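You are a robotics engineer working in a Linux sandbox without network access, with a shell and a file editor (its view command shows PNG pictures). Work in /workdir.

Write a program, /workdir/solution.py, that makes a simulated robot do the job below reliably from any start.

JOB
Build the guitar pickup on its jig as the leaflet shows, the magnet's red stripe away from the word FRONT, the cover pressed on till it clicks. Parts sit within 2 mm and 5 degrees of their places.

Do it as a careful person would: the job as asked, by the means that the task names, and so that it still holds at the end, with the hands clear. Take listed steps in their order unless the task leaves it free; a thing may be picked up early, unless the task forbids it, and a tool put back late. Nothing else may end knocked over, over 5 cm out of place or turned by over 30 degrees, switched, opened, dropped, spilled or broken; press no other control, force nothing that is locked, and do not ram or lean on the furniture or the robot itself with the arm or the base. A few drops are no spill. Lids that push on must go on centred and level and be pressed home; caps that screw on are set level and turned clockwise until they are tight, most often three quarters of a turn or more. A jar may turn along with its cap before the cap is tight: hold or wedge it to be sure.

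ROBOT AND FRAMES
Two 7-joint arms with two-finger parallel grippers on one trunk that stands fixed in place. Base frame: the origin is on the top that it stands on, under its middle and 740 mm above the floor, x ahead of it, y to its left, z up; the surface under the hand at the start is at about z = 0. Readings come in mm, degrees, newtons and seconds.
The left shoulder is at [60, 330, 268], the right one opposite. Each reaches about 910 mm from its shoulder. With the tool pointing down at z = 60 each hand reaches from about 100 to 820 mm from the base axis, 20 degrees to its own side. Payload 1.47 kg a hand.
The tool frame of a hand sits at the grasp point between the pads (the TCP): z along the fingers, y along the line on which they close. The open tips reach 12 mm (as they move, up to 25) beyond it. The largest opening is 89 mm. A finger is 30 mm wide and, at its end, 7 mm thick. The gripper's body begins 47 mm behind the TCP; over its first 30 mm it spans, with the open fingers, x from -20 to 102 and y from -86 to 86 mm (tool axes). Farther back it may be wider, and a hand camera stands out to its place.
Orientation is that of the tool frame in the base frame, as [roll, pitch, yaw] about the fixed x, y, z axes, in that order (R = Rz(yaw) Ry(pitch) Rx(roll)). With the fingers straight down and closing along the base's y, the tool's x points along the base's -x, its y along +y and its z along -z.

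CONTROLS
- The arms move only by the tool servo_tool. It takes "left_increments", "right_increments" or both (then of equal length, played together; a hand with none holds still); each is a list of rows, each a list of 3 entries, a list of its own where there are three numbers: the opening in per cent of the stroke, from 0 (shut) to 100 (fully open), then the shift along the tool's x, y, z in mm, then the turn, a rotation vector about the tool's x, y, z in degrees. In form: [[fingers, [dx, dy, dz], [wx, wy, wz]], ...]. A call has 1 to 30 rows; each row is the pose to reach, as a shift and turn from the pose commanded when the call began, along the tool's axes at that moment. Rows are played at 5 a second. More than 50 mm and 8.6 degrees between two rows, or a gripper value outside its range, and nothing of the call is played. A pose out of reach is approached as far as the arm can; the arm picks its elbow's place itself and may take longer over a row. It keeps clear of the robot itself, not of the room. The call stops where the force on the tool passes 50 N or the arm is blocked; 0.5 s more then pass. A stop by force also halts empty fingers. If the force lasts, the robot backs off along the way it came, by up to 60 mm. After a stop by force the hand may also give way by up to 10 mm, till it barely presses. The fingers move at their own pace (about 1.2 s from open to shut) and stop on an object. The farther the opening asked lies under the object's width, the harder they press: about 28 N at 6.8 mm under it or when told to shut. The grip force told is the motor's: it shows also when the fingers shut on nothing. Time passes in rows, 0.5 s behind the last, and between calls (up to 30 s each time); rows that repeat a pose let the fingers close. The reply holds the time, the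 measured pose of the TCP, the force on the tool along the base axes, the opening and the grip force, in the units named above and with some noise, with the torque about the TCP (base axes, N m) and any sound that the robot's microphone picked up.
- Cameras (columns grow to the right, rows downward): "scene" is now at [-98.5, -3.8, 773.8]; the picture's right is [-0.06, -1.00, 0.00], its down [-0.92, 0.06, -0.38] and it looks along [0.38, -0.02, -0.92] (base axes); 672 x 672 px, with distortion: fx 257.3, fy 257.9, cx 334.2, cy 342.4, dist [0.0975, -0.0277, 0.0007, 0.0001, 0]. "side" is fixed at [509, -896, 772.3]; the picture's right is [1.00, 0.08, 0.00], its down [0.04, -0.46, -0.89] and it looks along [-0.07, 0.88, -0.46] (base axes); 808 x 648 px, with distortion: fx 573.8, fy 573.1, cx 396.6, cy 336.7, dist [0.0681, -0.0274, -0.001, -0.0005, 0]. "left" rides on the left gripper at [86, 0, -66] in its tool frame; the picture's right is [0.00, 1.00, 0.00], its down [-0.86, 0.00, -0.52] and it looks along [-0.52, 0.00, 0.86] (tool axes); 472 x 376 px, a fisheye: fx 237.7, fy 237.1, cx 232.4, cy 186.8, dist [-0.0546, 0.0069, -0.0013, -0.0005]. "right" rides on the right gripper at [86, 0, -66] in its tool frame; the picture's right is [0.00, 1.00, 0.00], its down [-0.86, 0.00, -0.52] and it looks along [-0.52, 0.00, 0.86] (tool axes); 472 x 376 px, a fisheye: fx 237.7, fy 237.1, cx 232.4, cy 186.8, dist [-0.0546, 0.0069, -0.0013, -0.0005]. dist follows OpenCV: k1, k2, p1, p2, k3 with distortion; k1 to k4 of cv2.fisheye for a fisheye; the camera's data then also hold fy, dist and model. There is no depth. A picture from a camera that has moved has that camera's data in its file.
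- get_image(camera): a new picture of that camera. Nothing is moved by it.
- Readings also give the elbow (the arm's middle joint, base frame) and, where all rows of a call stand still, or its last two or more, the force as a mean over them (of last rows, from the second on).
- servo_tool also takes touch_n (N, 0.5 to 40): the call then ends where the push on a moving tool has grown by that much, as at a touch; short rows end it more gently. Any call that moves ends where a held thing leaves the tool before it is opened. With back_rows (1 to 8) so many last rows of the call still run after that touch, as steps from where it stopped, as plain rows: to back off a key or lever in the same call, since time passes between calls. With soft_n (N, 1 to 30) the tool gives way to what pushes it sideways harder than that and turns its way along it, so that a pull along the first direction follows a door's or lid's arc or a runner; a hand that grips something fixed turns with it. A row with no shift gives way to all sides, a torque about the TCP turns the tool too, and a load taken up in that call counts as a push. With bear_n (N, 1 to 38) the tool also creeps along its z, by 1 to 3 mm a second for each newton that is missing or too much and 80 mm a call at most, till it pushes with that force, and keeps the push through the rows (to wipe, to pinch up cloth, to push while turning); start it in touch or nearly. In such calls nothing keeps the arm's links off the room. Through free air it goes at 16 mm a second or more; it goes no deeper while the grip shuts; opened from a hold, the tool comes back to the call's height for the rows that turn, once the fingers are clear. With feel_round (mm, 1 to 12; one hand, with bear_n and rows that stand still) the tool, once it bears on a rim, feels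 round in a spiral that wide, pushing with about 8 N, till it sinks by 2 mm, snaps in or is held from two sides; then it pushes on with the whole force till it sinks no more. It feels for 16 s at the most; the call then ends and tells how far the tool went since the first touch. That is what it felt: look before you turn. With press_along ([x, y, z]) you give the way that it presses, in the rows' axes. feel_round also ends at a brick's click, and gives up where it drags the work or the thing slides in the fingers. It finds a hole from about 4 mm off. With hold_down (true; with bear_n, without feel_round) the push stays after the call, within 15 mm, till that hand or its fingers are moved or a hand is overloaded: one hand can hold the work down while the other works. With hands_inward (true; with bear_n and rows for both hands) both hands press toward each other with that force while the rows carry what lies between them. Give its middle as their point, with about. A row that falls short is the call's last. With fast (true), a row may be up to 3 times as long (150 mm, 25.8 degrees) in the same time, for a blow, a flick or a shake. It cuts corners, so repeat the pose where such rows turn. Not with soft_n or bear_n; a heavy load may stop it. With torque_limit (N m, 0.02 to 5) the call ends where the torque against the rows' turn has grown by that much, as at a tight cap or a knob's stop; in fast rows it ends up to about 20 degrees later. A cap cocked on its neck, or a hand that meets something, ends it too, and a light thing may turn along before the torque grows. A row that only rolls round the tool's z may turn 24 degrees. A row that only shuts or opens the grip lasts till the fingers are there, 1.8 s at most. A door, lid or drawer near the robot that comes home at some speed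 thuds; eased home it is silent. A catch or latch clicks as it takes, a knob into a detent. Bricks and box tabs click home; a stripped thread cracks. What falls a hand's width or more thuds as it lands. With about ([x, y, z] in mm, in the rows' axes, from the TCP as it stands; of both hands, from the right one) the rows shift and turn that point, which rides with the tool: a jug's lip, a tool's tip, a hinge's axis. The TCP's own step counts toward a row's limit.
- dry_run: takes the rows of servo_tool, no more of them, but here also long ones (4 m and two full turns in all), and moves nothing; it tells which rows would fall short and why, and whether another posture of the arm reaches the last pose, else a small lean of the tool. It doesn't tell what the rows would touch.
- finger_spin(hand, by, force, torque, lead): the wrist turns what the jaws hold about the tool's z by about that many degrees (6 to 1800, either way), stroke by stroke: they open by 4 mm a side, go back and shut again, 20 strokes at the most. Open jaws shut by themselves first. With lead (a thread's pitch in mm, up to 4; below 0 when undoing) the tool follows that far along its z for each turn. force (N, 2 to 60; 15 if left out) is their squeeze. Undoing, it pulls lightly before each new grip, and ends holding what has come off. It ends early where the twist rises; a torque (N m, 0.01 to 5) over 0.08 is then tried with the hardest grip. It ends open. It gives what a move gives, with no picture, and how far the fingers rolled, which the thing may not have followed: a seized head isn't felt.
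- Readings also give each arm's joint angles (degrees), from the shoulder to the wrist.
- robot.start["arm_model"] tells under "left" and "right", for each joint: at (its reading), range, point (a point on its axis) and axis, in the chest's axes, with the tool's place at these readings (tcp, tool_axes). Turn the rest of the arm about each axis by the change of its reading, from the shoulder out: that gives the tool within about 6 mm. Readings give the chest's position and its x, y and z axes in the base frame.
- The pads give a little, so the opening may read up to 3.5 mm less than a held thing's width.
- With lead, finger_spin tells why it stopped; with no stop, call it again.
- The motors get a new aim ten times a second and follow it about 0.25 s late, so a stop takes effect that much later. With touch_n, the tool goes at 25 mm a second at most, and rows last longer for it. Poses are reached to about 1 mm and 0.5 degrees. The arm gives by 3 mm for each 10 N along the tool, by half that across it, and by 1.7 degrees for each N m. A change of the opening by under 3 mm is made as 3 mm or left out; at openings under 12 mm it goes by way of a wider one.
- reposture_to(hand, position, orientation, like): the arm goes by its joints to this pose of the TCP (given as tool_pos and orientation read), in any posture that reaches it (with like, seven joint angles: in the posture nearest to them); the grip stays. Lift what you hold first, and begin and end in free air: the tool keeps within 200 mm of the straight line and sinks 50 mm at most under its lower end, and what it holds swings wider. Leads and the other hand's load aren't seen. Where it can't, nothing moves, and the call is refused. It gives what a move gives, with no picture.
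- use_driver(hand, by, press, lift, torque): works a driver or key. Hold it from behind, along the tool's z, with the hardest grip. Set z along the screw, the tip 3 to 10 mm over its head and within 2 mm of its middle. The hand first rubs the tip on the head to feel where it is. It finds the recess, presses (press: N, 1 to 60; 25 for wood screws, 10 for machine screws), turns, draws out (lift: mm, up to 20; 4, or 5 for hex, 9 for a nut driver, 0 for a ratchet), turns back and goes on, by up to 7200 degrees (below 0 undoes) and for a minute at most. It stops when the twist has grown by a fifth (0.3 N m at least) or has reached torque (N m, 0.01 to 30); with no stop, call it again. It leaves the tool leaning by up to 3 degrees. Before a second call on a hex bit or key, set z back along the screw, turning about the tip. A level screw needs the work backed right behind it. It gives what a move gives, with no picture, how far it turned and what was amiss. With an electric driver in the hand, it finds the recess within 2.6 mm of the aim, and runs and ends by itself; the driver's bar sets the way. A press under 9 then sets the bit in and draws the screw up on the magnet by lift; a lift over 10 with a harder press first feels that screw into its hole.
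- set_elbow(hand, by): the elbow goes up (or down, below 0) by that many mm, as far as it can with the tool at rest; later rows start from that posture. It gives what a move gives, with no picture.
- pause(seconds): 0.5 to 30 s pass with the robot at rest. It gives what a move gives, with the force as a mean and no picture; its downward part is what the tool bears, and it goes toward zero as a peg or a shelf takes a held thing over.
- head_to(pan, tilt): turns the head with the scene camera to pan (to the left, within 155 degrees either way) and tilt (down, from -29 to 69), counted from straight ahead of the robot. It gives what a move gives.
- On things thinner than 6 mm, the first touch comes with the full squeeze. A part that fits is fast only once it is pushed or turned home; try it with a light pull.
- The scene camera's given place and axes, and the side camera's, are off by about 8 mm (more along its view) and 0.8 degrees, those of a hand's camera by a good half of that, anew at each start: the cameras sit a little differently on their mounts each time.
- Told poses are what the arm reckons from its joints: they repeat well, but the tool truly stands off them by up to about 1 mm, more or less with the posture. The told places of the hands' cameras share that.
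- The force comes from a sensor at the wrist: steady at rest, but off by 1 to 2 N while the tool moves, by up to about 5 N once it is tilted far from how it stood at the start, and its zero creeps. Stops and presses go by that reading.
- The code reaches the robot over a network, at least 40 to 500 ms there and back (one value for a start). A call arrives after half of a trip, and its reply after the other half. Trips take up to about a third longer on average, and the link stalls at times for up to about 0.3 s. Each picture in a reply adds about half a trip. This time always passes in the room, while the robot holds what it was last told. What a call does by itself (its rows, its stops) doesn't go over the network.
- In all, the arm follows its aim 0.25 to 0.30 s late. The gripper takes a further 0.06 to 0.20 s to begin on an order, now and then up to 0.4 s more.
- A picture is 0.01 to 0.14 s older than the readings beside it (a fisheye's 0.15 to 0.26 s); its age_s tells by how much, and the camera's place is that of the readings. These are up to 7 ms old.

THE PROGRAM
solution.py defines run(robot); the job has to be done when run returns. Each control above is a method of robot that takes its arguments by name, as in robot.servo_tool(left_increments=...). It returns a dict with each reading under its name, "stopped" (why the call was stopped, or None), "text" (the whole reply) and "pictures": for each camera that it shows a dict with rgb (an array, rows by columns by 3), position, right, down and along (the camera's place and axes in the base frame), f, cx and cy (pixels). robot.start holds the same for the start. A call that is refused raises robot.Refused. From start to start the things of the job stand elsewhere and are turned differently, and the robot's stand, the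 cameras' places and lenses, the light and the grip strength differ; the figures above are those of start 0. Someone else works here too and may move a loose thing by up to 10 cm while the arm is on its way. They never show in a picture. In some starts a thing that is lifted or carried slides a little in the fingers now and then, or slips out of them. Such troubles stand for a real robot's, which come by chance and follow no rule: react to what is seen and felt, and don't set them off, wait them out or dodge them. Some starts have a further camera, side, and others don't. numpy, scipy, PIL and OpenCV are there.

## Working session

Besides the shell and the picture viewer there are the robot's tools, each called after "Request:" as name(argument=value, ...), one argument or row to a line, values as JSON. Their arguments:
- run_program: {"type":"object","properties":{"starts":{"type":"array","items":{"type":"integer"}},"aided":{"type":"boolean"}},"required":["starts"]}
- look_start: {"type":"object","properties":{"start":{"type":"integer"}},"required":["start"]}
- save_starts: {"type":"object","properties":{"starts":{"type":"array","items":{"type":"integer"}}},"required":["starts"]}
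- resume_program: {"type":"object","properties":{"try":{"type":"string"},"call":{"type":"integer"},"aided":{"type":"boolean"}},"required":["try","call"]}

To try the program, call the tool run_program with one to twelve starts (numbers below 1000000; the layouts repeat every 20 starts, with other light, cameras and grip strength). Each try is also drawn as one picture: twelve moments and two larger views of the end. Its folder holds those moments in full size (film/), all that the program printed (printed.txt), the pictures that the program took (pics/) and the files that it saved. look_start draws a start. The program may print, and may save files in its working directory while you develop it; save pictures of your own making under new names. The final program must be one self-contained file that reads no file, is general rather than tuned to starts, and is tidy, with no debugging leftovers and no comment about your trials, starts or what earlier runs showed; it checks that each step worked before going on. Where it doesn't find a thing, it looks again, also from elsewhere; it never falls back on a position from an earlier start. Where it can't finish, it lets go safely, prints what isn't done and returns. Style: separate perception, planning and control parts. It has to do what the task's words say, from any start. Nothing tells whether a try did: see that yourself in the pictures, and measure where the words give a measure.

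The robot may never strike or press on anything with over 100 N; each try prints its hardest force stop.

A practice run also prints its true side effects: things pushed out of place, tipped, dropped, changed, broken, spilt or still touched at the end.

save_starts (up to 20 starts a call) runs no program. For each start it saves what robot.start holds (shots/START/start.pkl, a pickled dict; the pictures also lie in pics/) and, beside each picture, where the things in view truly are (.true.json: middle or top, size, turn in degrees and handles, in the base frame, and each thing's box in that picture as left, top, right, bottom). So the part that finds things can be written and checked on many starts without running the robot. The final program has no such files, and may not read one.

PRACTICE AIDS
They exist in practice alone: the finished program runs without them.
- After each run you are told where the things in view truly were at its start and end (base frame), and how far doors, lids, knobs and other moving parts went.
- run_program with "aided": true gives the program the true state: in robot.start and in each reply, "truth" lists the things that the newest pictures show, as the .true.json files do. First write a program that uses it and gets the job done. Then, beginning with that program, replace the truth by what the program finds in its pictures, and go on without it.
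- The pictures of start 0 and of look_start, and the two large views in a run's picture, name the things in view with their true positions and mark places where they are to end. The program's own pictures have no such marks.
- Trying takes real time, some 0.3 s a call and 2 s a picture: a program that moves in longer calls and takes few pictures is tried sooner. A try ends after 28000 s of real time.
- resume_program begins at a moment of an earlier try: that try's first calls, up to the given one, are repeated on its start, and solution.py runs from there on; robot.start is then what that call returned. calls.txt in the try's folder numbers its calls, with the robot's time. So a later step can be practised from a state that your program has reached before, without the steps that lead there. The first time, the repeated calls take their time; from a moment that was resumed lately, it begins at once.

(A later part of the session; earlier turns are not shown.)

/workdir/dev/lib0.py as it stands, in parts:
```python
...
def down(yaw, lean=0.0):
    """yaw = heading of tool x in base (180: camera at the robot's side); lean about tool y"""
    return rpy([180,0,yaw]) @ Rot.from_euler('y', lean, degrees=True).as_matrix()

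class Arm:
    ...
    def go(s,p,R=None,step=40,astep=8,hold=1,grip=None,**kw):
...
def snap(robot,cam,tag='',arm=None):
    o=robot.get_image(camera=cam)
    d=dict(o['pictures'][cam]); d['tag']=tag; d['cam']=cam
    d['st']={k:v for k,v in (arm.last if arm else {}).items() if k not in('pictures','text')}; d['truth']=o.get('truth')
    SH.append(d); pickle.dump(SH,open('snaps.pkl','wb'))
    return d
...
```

View /workdir/v/a.png

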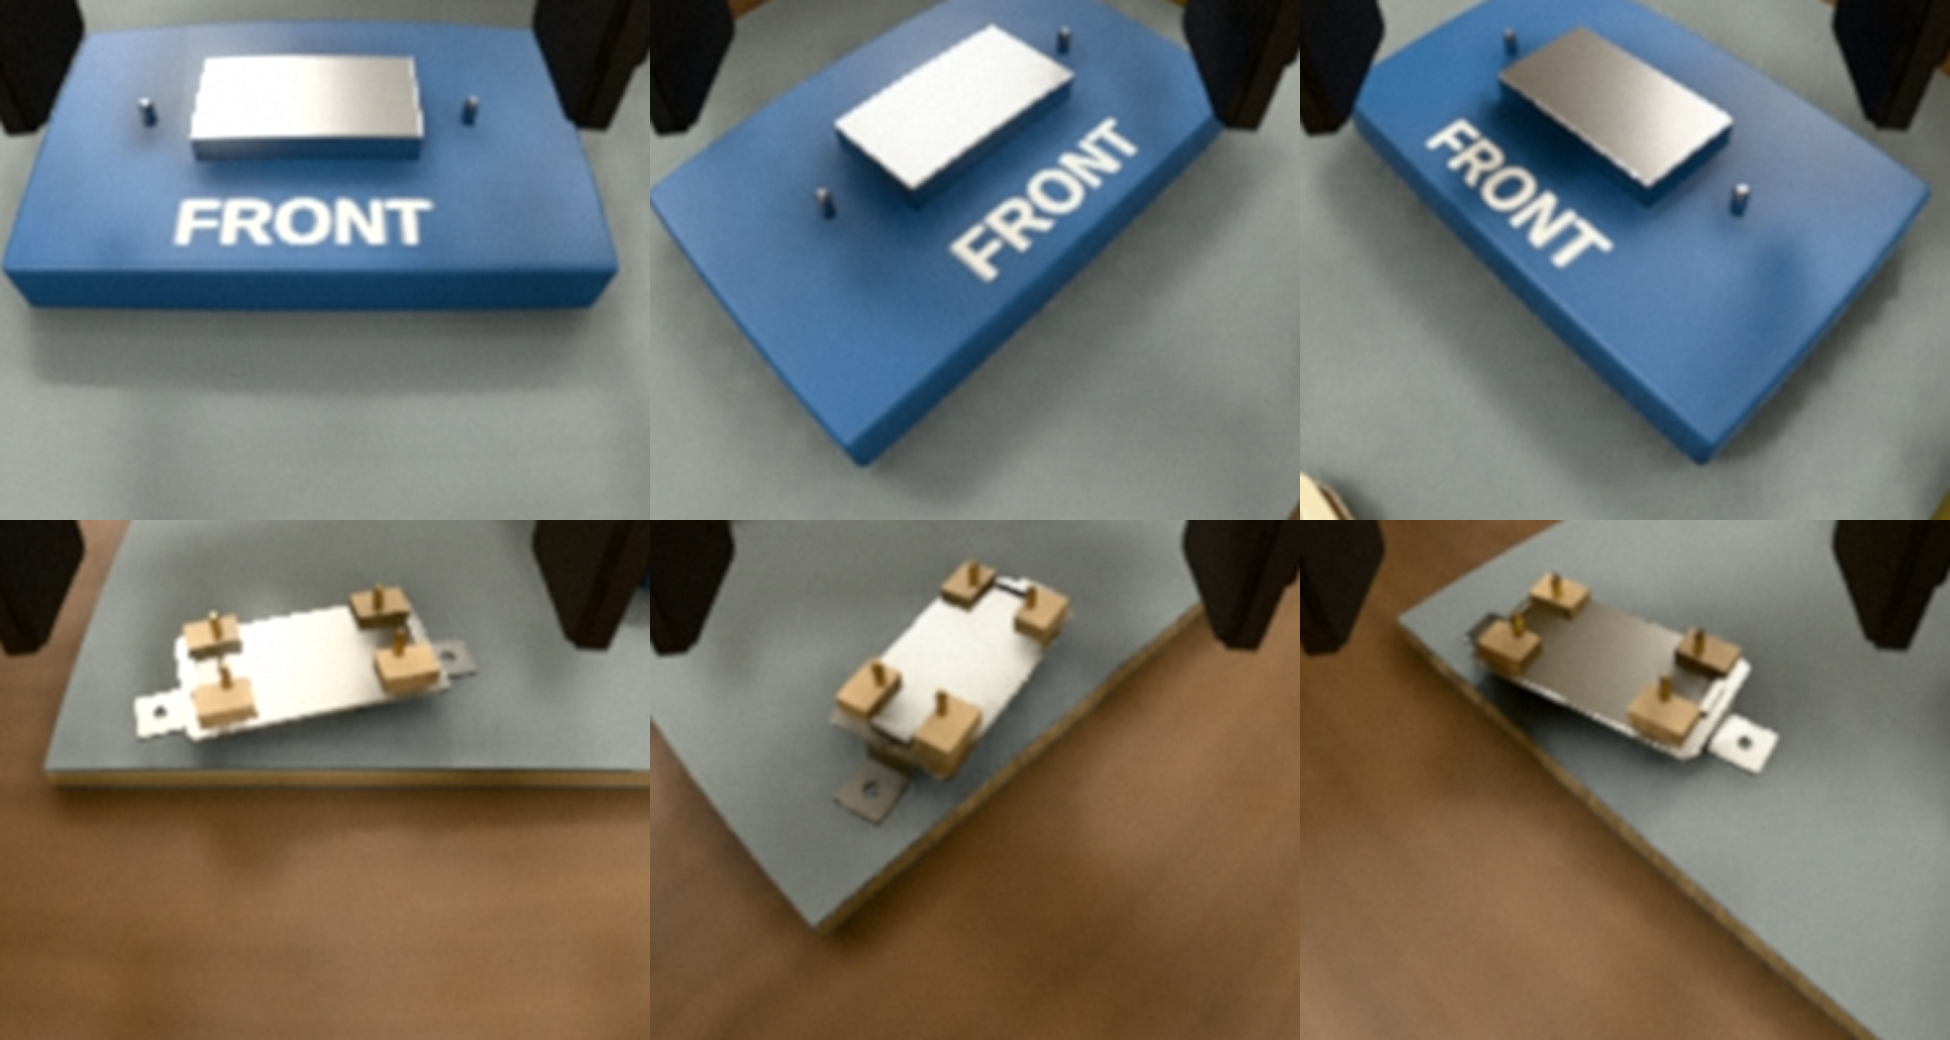

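View /workdir/v/b.png

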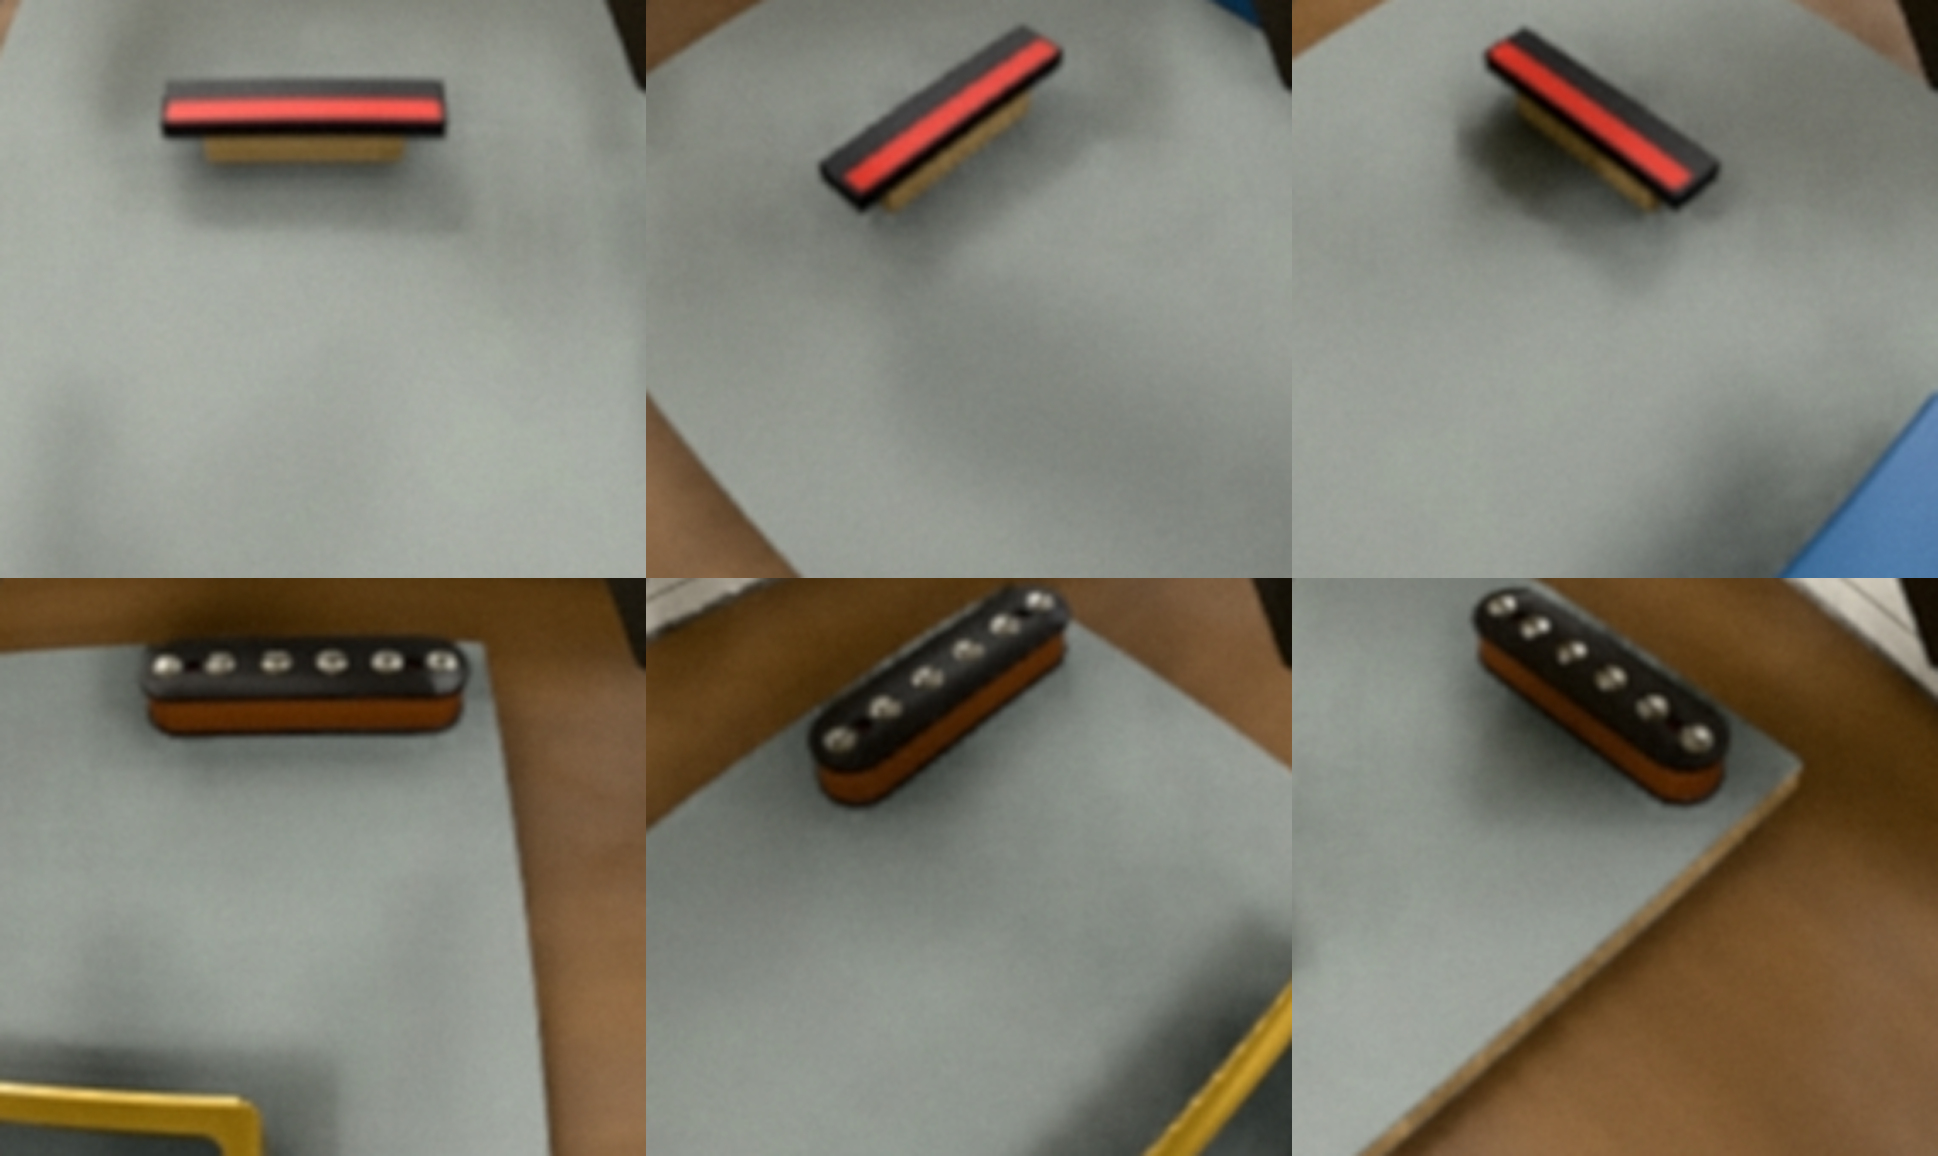

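View /workdir/v/c.png

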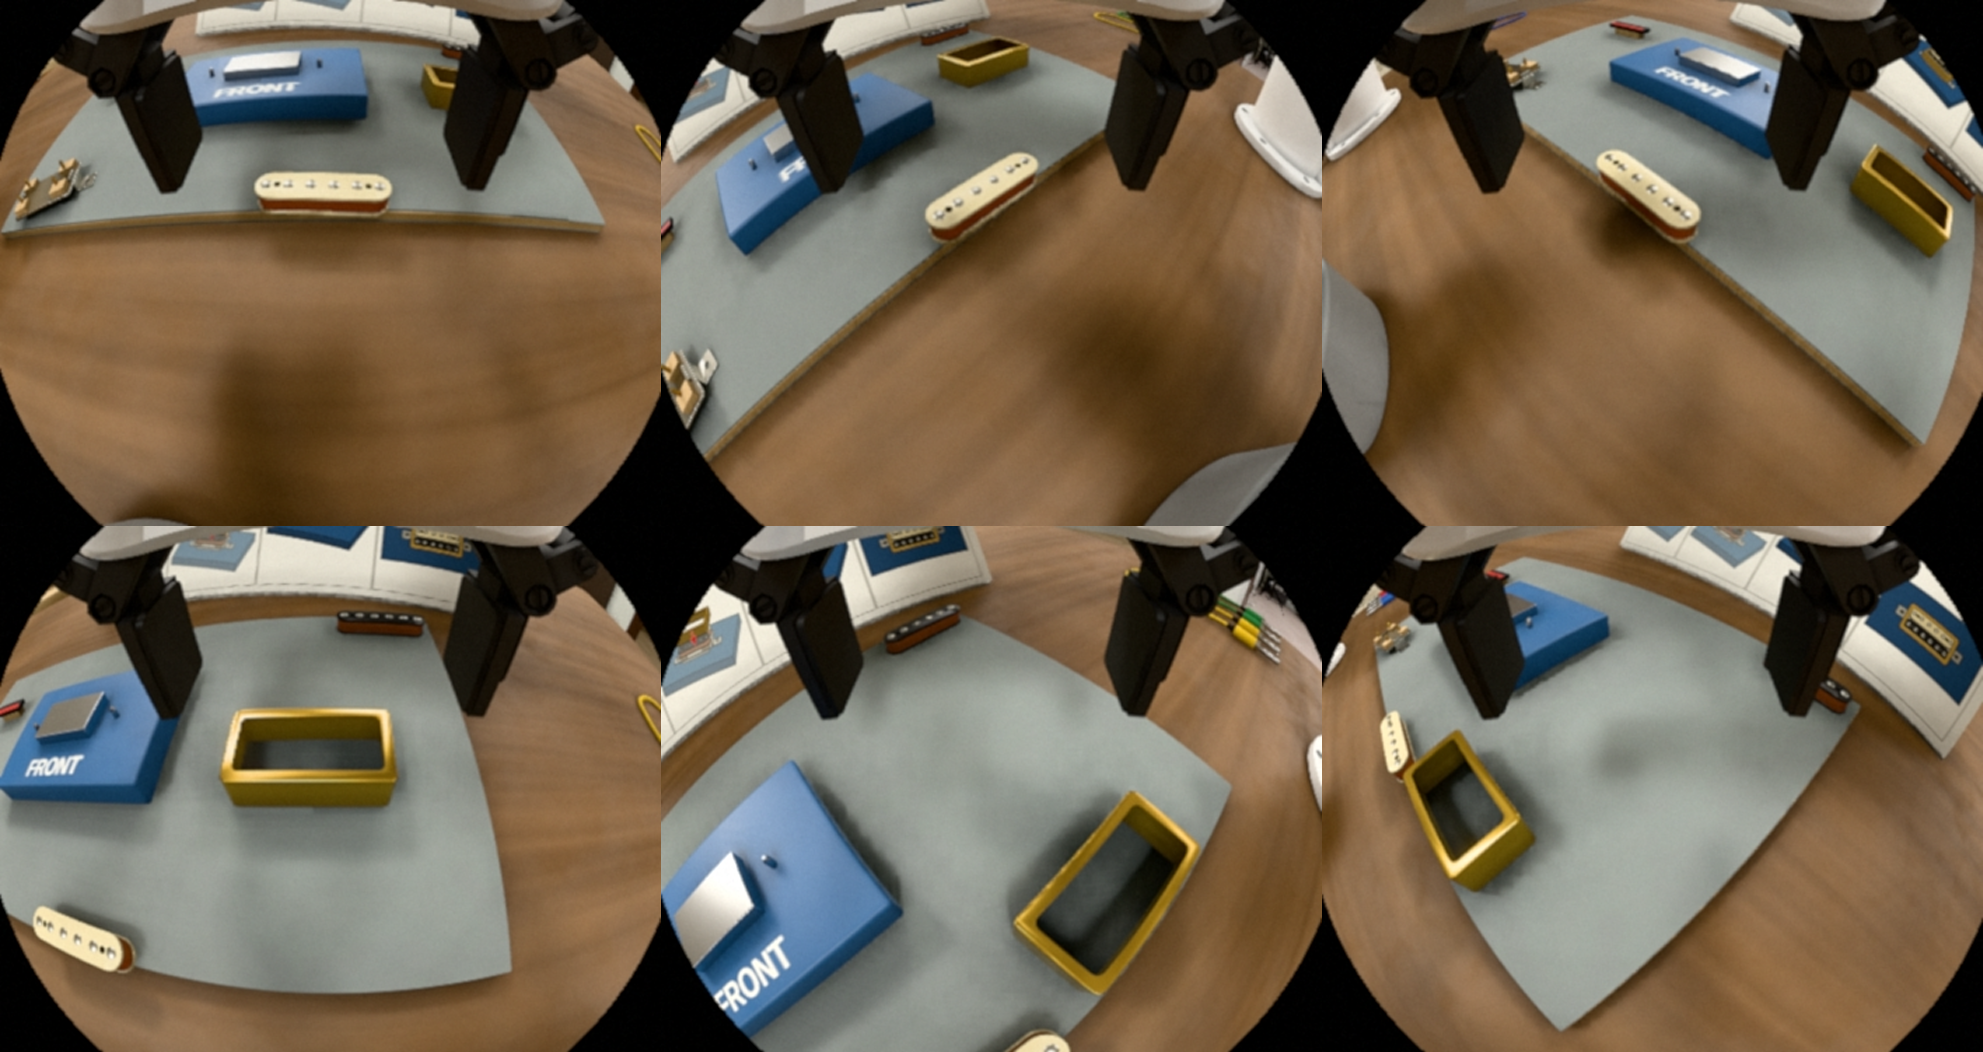

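```bash
cd /workdir; cat > dev/e2.py <<'EOF'
def run(robot):
    st=robot.start
    T={t['name']:t for t in st['truth']}
    L=Arm(robot,'left',st); R=Arm(robot,'right',st)
    L.go([250,480,330],down(180))
    R.go([330,-50,250],down(180))
    def ring(name,yaws,leans,h):
        c=np.array(T[name]['centre'])
        for yaw in yaws:
          for lean in leans:
            Rm=down(yaw,lean)
            p=c+down(yaw)@np.array([8+lean*0.6,0,0])+[0,0,h]
            R.go(p+[0,0,15],Rm,hold=0)
            R.go(p,Rm,hold=2); d=snap(robot,'right',name,R)
            for t in d['truth']: T[t['name']]=t
            c=np.array(T[name]['centre'])
            print(name,yaw,lean,np.round(p,1),d['st']['right_tool_pos'],d['st']['right_orientation'],d['st']['right_joint angles'])
        R.go([p[0],p[1],120],down(yaw))
        R.go([p[0],p[1],120],down(110))
    ring('pickup jig',[215,180,135,90,45,0],[0,25],42)
    ring('pickup baseplate',[200,165,135,104,75,45,14,-20],[0,25],36)
    ring('bar magnet',[200,180,135,90,45],[0,25],30)
    ring('cream coil bobbin',[200,180,135,90,45,0],[0,25],32)
    ring('pickup cover',[200,180,135,90],[0,25],36)
    ring('black coil bobbin',[200,180,135],[0,25],32)
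EOF
cat dev/lib0.py dev/e2.py > solution.py
python3 - <<'EOF'
import sys; sys.path.insert(0,'/workdir/dev')
exec(open('/workdir/dev/lib0.py').read())
print(down(180,25), down(180,25)@[86,0,-66])
EOF
```

```text
[[-9.06307787e-01  1.22464680e-16 -4.22618262e-01]
 [ 5.92348829e-17  1.00000000e+00  1.62746503e-16]
 [ 4.22618262e-01  1.22464680e-16 -9.06307787e-01]] [-5.00496644e+01 -5.64706928e-15  9.61614845e+01]
```

Request:
run_program(
  starts=[4],
  aided=true,
)

```text
start 4: the program ran to its end; ended at 292 s after 206 calls; force stops 0; side effects: none; picture: runs/004_start4/film.png
truly, at the start (base frame, mm): pickup baseplate middle [206.0, 66.0, 20.0], turned -121.0 degrees; bar magnet middle [340.0, 130.0, 20.0], turned 90.0 degrees; black coil bobbin middle [456.0, -22.0, 6.0], turned 4.0 degrees; cream coil bobbin middle [208.0, -78.0, 15.0], turned -134.0 degrees; pickup cover middle [293.0, -150.0, 19.0], turned -90.0 degrees; pickup jig middle [295.0, -10.0, 22.0], turned -90.0 degrees; guitar pickup leaflet middle [610.0, -11.0, 133.0], turned -92.0 degrees; pickup work board middle [295.0, -10.0, 9.0], turned -90.0 degrees; blue pedal lead middle [314.0, 453.0, 4.0]; blue patch plug middle [205.0, 432.0, 7.0], turned -90.0 degrees; blue patch plug middle [205.0, 474.0, 7.0], turned -90.0 degrees
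truly, at the end (base frame, mm): pickup baseplate middle [206.0, 66.0, 20.0], turned -121.0 degrees; bar magnet middle [340.0, 130.0, 20.0], turned 90.0 degrees; black coil bobbin middle [456.0, -22.0, 6.0], turned 4.0 degrees; cream coil bobbin middle [208.0, -78.0, 15.0], turned -134.0 degrees; pickup cover middle [293.0, -150.0, 19.0], turned -90.0 degrees; pickup jig middle [295.0, -10.0, 22.0], turned -90.0 degrees; pickup work board middle [295.0, -10.0, 9.0], turned -90.0 degrees; guitar pickup leaflet middle [632.0, -11.0, 133.0], turned -90.0 degrees; blue patch plug middle [205.0, 474.0, 7.0], turned -90.0 degrees; red patch plug middle [205.0, 516.0, 7.0], turned -90.0 degrees; blue patch plug middle [205.0, 432.0, 7.0], turned -90.0 degrees; red patch plug middle [205.0, 558.0, 7.0], turned -90.0 degrees; blue pedal lead middle [314.0, 453.0, 4.0]; red pedal lead middle [314.0, 537.0, 4.0]
truly, parts that move: drum pad set volume knob turns from 0 (shut) to 270 (open) degrees: 0 at the start, 0 to 0 on the way, 0 at the end
6.8] [179.9, -24.9, 90.1] [112.6, -19.4, -60.3, 176.6, 12.2, -6.7, -51.7]
cream coil bobbin 45 0 [213.7 -72.3  47. ] [213.5, -72.3, 46.4] [-179.9, 0.1, 45.1] [56.0, -9.7, 3.5, 163.3, 1.6, 26.5, 12.9]
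cream coil bobbin 45 25 [224.3 -61.7  47. ] [224.2, -61.4, 46.5] [179.9, -24.9, 45.0] [-32.9, -39.0, 79.8, 167.9, -75.2, -35.8, 89.5]
cream coil bobbin 0 0 [216. -78.  47.] [215.8, -78.4, 46.7] [-179.9, 0.0, 0.1] [-56.4, -52.1, 94.1, 142.0, -112.8, -58.8, 169.3]
cream coil bobbin 0 25 [231. -78.  47.] [226.9, -77.5, 44.2] [-179.9, -20.2, 0.0] [-36.0, -64.6, 85.6, 150.7, -104.5, -50.0, 174.2]
pickup cover 200 0 [ 285.5 -152.7   55. ] [282.1, -152.7, 47.0] [178.2, -4.5, -159.8] [-104.3, -20.9, 131.3, 134.4, -150.9, -39.5, -15.6]
pickup cover 200 25 [ 271.4 -157.9   55. ] [268.5, -157.6, 48.6] [178.3, -29.3, -159.3] [-116.1, -41.5, 138.6, 116.9, -148.2, -66.2, -19.5]
pickup cover 180 0 [ 285. -150.   55.] [281.5, -149.7, 47.0] [179.9, -4.8, -179.8] [-100.4, -22.5, 127.2, 134.6, -148.0, -40.4, 1.9]
pickup cover 180 25 [ 270. -150.   55.] [266.2, -149.5, 48.6] [-180.0, -29.4, -179.8] [-118.9, -40.2, 137.3, 120.4, -141.2, -66.1, -9.2]
pickup cover 135 0 [ 287.3 -144.3   55. ] [283.5, -143.8, 46.9] [-176.6, -3.5, 135.0] [-91.6, -29.0, 115.9, 134.9, -137.9, -44.7, 37.4]
pickup cover 135 25 [ 276.7 -133.7   55. ] [273.1, -133.1, 48.4] [-176.4, -28.3, 133.5] [-120.4, -34.8, 131.2, 133.2, -123.7, -61.6, 12.1]
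pickup cover 90 0 [ 293. -142.   55.] [289.7, -141.3, 46.4] [-175.5, -0.1, 90.0] [-86.5, -37.0, 107.7, 135.5, -128.5, -50.1, 73.5]
pickup cover 90 25 [ 293. -127.   55.] [289.4, -126.4, 46.7] [-174.5, -25.0, 87.8] [-112.3, -24.7, 120.4, 149.8, -105.6, -49.1, 34.5]
black coil bobbin 200 0 [448.5 -24.7  38. ] [442.3, -23.8, 16.8] [178.4, -4.6, -160.0] [-123.6, -57.1, 143.8, 77.9, -142.5, -61.6, -7.8]
black coil bobbin 200 25 [434.4 -29.9  38. ] [432.6, -29.6, 17.4] [178.8, -24.7, -159.9] [-139.1, -81.6, 153.4, 32.1, -148.1, -94.2, 5.8]
black coil bobbin 180 0 [448. -22.  38.] [446.3, -20.1, 15.0] [178.4, -0.2, -179.9] [-119.9, -54.4, 140.7, 84.0, -139.5, -55.5, 9.3]
black coil bobbin 180 25 [433. -22.  38.] [431.1, -19.9, 17.5] [178.8, -25.0, -179.6] [-136.0, -75.9, 145.3, 46.9, -134.6, -89.2, 14.8]
black coil bobbin 135 0 [450.3 -16.3  38. ] [447.5, -14.5, 20.2] [179.9, -1.6, 135.0] [-116.2, -58.7, 132.7, 81.7, -132.1, -61.1, 51.1]
black coil bobbin 135 25 [439.7  -5.7  38. ] [437.8, -4.6, 19.6] [179.7, -26.4, 135.3] [-134.2, -62.2, 145.3, 75.6, -121.2, -73.3, 38.4]
```

```bash
cd /workdir; cut -c1-170 runs/004_start4/printed.txt | head -52
```

```text
pickup jig 215 0 [288.4 -14.6  64. ] [288.3, -14.6, 63.8] [180.0, 0.1, -145.1] [72.0, 2.5, -17.7, 145.3, 1.4, 32.2, -161.8]
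pickup jig 215 25 [276.2 -23.2  64. ] [275.9, -23.6, 63.4] [180.0, -24.9, -144.9] [70.2, 16.5, -19.7, 125.3, 13.1, 64.1, -173.3]
pickup jig 180 0 [287. -10.  64.] [286.9, -10.2, 63.9] [-180.0, 0.1, -179.9] [75.5, 3.0, -20.6, 144.7, 1.9, 32.4, -126.9]
pickup jig 180 25 [272. -10.  64.] [272.1, -10.0, 63.6] [-179.9, -25.1, -179.9] [66.4, 13.3, -19.4, 130.5, 26.5, 58.1, -151.7]
pickup jig 135 0 [289.3  -4.3  64. ] [289.6, -4.7, 63.8] [179.8, -0.2, 135.3] [74.4, 3.9, -19.4, 143.7, 2.8, 32.5, -82.7]
pickup jig 135 25 [278.7   6.3  64. ] [278.4, 6.8, 64.0] [-179.8, -24.8, 134.9] [66.2, 6.2, -18.4, 141.9, 44.3, 40.1, -123.5]
pickup jig 90 0 [295.  -2.  64.] [294.8, -2.2, 63.4] [-180.0, -0.2, 90.1] [72.2, 4.9, -17.5, 142.5, 2.9, 32.8, -37.8]
pickup jig 90 25 [295.  13.  64.] [294.6, 13.3, 63.3] [179.9, -24.9, 90.2] [70.6, 2.7, -13.5, 149.8, 66.3, 15.0, -95.8]
pickup jig 45 0 [300.7  -4.3  64. ] [300.4, -4.6, 63.6] [179.9, -0.3, 45.2] [70.5, 4.9, -16.7, 142.4, 2.3, 32.7, 6.7]
pickup jig 45 25 [311.3   6.3  64. ] [310.8, 6.8, 64.0] [-179.9, -25.1, 44.9] [67.2, 4.7, -24.3, 151.6, -68.5, -2.9, 67.6]
pickup jig 0 0 [303. -10.  64.] [303.3, -9.5, 64.1] [179.9, -0.1, 0.1] [62.9, 4.5, -10.0, 142.6, 1.3, 33.0, 51.8]
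pickup jig 0 25 [318. -10.  64.] [317.6, -9.7, 63.8] [179.9, -24.9, 0.0] [66.1, 2.9, -10.9, 148.0, -55.3, 24.3, 105.5]
pickup baseplate 200 0 [198.5  63.3  56. ] [198.1, 63.5, 56.0] [179.9, 0.0, -160.2] [76.7, 7.9, -6.0, 139.8, 1.6, 32.2, -130.4]
pickup baseplate 200 25 [184.4  58.1  56. ] [183.8, 57.9, 55.7] [-179.8, -25.0, -160.0] [66.9, 17.7, -3.0, 124.7, 21.1, 58.2, -150.5]
pickup baseplate 165 0 [198.3  68.1  56. ] [198.3, 67.8, 55.1] [180.0, 0.0, 165.1] [77.2, 8.8, -6.3, 138.9, 1.8, 32.3, -95.5]
pickup baseplate 165 25 [183.8  72.   56. ] [183.5, 71.8, 55.4] [-179.9, -24.8, 165.1] [68.9, 12.8, -5.7, 133.5, 37.0, 45.7, -130.8]
pickup baseplate 135 0 [200.3  71.7  56. ] [200.4, 72.0, 55.7] [-179.9, 0.0, 135.0] [81.3, 9.5, -10.4, 137.9, 3.2, 32.9, -66.6]
pickup baseplate 135 25 [189.7  82.3  56. ] [189.2, 82.1, 55.4] [179.9, -24.8, 135.2] [68.9, 8.9, -2.4, 140.9, 51.0, 30.7, -113.3]
pickup baseplate 104 0 [204.1  73.8  56. ] [204.0, 73.5, 55.3] [179.9, 0.1, 104.1] [81.0, 9.9, -10.4, 137.4, 3.1, 32.9, -35.9]
pickup baseplate 104 25 [200.4  88.3  56. ] [200.2, 88.3, 55.7] [179.9, -24.7, 104.2] [69.8, 7.8, 3.7, 145.1, 65.4, 13.0, -93.4]
pickup baseplate 75 0 [208.1  73.7  56. ] [207.7, 73.8, 55.6] [-179.9, -0.1, 75.1] [87.4, 10.4, -17.2, 137.1, 5.8, 33.0, -9.5]
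pickup baseplate 75 25 [212.   88.2  56. ] [212.3, 87.9, 56.0] [179.9, -25.0, 75.3] [62.9, 9.6, 16.8, 148.5, 57.8, -5.2, -55.2]
pickup baseplate 45 0 [211.7  71.7  56. ] [211.3, 71.1, 55.8] [-179.8, 0.0, 45.1] [106.7, 12.2, -36.7, 137.1, 13.6, 33.7, 14.1]
pickup baseplate 45 25 [222.3  82.3  56. ] [221.7, 82.3, 55.8] [179.8, -25.0, 45.0] [126.7, 13.9, -58.4, 151.3, -28.5, -1.5, 55.2]
pickup baseplate 14 0 [213.8  67.9  56. ] [213.7, 67.9, 56.1] [180.0, -0.1, 14.3] [104.8, 11.6, -35.2, 137.5, 12.1, 33.5, 45.8]
pickup baseplate 14 25 [228.3  71.6  56. ] [228.3, 71.5, 55.7] [-179.8, -24.9, 14.0] [128.0, 13.6, -55.9, 145.2, -36.3, 17.4, 93.9]
pickup baseplate -20 0 [213.5  63.3  56. ] [213.5, 63.3, 55.7] [179.8, 0.2, -19.9] [108.5, 11.5, -39.0, 138.3, 13.4, 33.6, 78.6]
pickup baseplate -20 25 [227.6  58.1  56. ] [227.7, 58.2, 56.0] [179.9, -25.2, -19.9] [127.2, 18.3, -51.0, 136.7, -18.5, 36.3, 112.6]
bar magnet 200 0 [332.5 127.3  50. ] [332.5, 127.1, 49.7] [-179.9, 0.0, -160.1] [81.6, 28.4, -23.8, 113.2, 16.7, 41.8, -152.1]
bar magnet 200 25 [318.4 122.1  50. ] [317.6, 121.8, 49.3] [180.0, -25.1, -159.9] [68.7, 39.9, -18.0, 91.5, 25.6, 74.2, -160.0]
bar magnet 180 0 [332. 130.  50.] [331.6, 130.2, 49.5] [180.0, -0.2, 180.0] [85.1, 29.6, -27.5, 112.5, 19.9, 42.6, -134.2]
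bar magnet 180 25 [317. 130.  50.] [316.7, 130.6, 49.5] [-179.9, -24.9, 180.0] [69.4, 37.2, -19.7, 97.2, 33.7, 68.3, -146.8]
bar magnet 135 0 [334.3 135.7  50. ] [333.6, 135.8, 49.6] [179.9, 0.0, 135.2] [91.3, 32.5, -34.4, 110.9, 25.7, 44.3, -93.0]
bar magnet 135 25 [323.7 146.3  50. ] [323.5, 146.1, 49.1] [-179.8, -24.8, 135.1] [72.7, 29.7, -20.9, 112.1, 50.1, 47.8, -117.8]
bar magnet 90 0 [340. 138.  50.] [339.6, 138.3, 49.6] [179.9, 0.0, 90.2] [95.8, 35.8, -40.6, 109.0, 31.3, 46.8, -51.7]
bar magnet 90 25 [340. 153.  50.] [339.9, 153.0, 49.3] [-179.8, -25.1, 90.1] [82.8, 26.8, -23.9, 121.4, 65.6, 23.9, -85.9]
bar magnet 45 0 [345.7 135.7  50. ] [345.4, 136.1, 49.2] [-179.9, -0.1, 45.1] [100.3, 39.3, -47.1, 108.2, 37.7, 49.3, -11.3]
bar magnet 45 25 [356.3 146.3  50. ] [356.1, 146.5, 49.6] [-179.9, -25.1, 45.1] [102.5, 32.7, -38.2, 124.5, 55.6, 9.9, -25.7]
cream coil bobbin 200 0 [200.5 -80.7  47. ] [200.7, -80.2, 46.4] [-179.9, -0.1, -159.9] [96.9, -15.4, -41.5, 165.1, -21.8, 28.4, -124.2]
cream coil bobbin 200 25 [186.4 -85.9  47. ] [186.5, -85.7, 46.3] [179.8, -24.9, -159.7] [111.2, 0.7, -57.6, 150.2, 18.0, 52.0, -160.7]
cream coil bobbin 180 0 [200. -78.  47.] [199.9, -77.8, 46.8] [179.8, 0.0, -179.8] [96.5, -15.1, -40.6, 165.1, -20.9, 27.9, -104.7]
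cream coil bobbin 180 25 [185. -78.  47.] [184.4, -77.8, 46.6] [-179.8, -24.8, -179.9] [116.8, -5.2, -65.8, 154.1, 20.3, 45.8, -144.8]
cream coil bobbin 135 0 [202.3 -72.3  47. ] [202.2, -72.2, 46.6] [-179.9, 0.1, 135.0] [89.3, -12.2, -31.4, 164.0, -14.1, 27.3, -63.9]
cream coil bobbin 135 25 [191.7 -61.7  47. ] [191.8, -61.6, 46.5] [179.9, -24.9, 135.1] [113.0, -21.0, -66.6, 166.5, 15.6, 21.7, -102.0]
cream coil bobbin 90 0 [208. -70.  47.] [208.1, -70.1, 46.8] [-179.9, -0.2, 89.9] [77.2, -10.4, -18.6, 163.5, -7.0, 26.5, -24.7]
cream coil bobbin 90 25 [208. -55.  47.] [208.1, -55.0, 46.8] [179.9, -24.9, 90.1] [112.6, -19.4, -60.3, 176.6, 12.2, -6.7, -51.7]
cream coil bobbin 45 0 [213.7 -72.3  47. ] [213.5, -72.3, 46.4] [-179.9, 0.1, 45.1] [56.0, -9.7, 3.5, 163.3, 1.6, 26.5, 12.9]
cream coil bobbin 45 25 [224.3 -61.7  47. ] [224.2, -61.4, 46.5] [179.9, -24.9, 45.0] [-32.9, -39.0, 79.8, 167.9, -75.2, -35.8, 89.5]
cream coil bobbin 0 0 [216. -78.  47.] [215.8, -78.4, 46.7] [-179.9, 0.0, 0.1] [-56.4, -52.1, 94.1, 142.0, -112.8, -58.8, 169.3]
cream coil bobbin 0 25 [231. -78.  47.] [226.9, -77.5, 44.2] [-179.9, -20.2, 0.0] [-36.0, -64.6, 85.6, 150.7, -104.5, -50.0, 174.2]
pickup cover 200 0 [ 285.5 -152.7   55. ] [282.1, -152.7, 47.0] [178.2, -4.5, -159.8] [-104.3, -20.9, 131.3, 134.4, -150.9, -39.5, -15.6]
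pickup cover 200 25 [ 271.4 -157.9   55. ] [268.5, -157.6, 48.6] [178.3, -29.3, -159.3] [-116.1, -41.5, 138.6, 116.9, -148.2, -66.2, -19.5]
```

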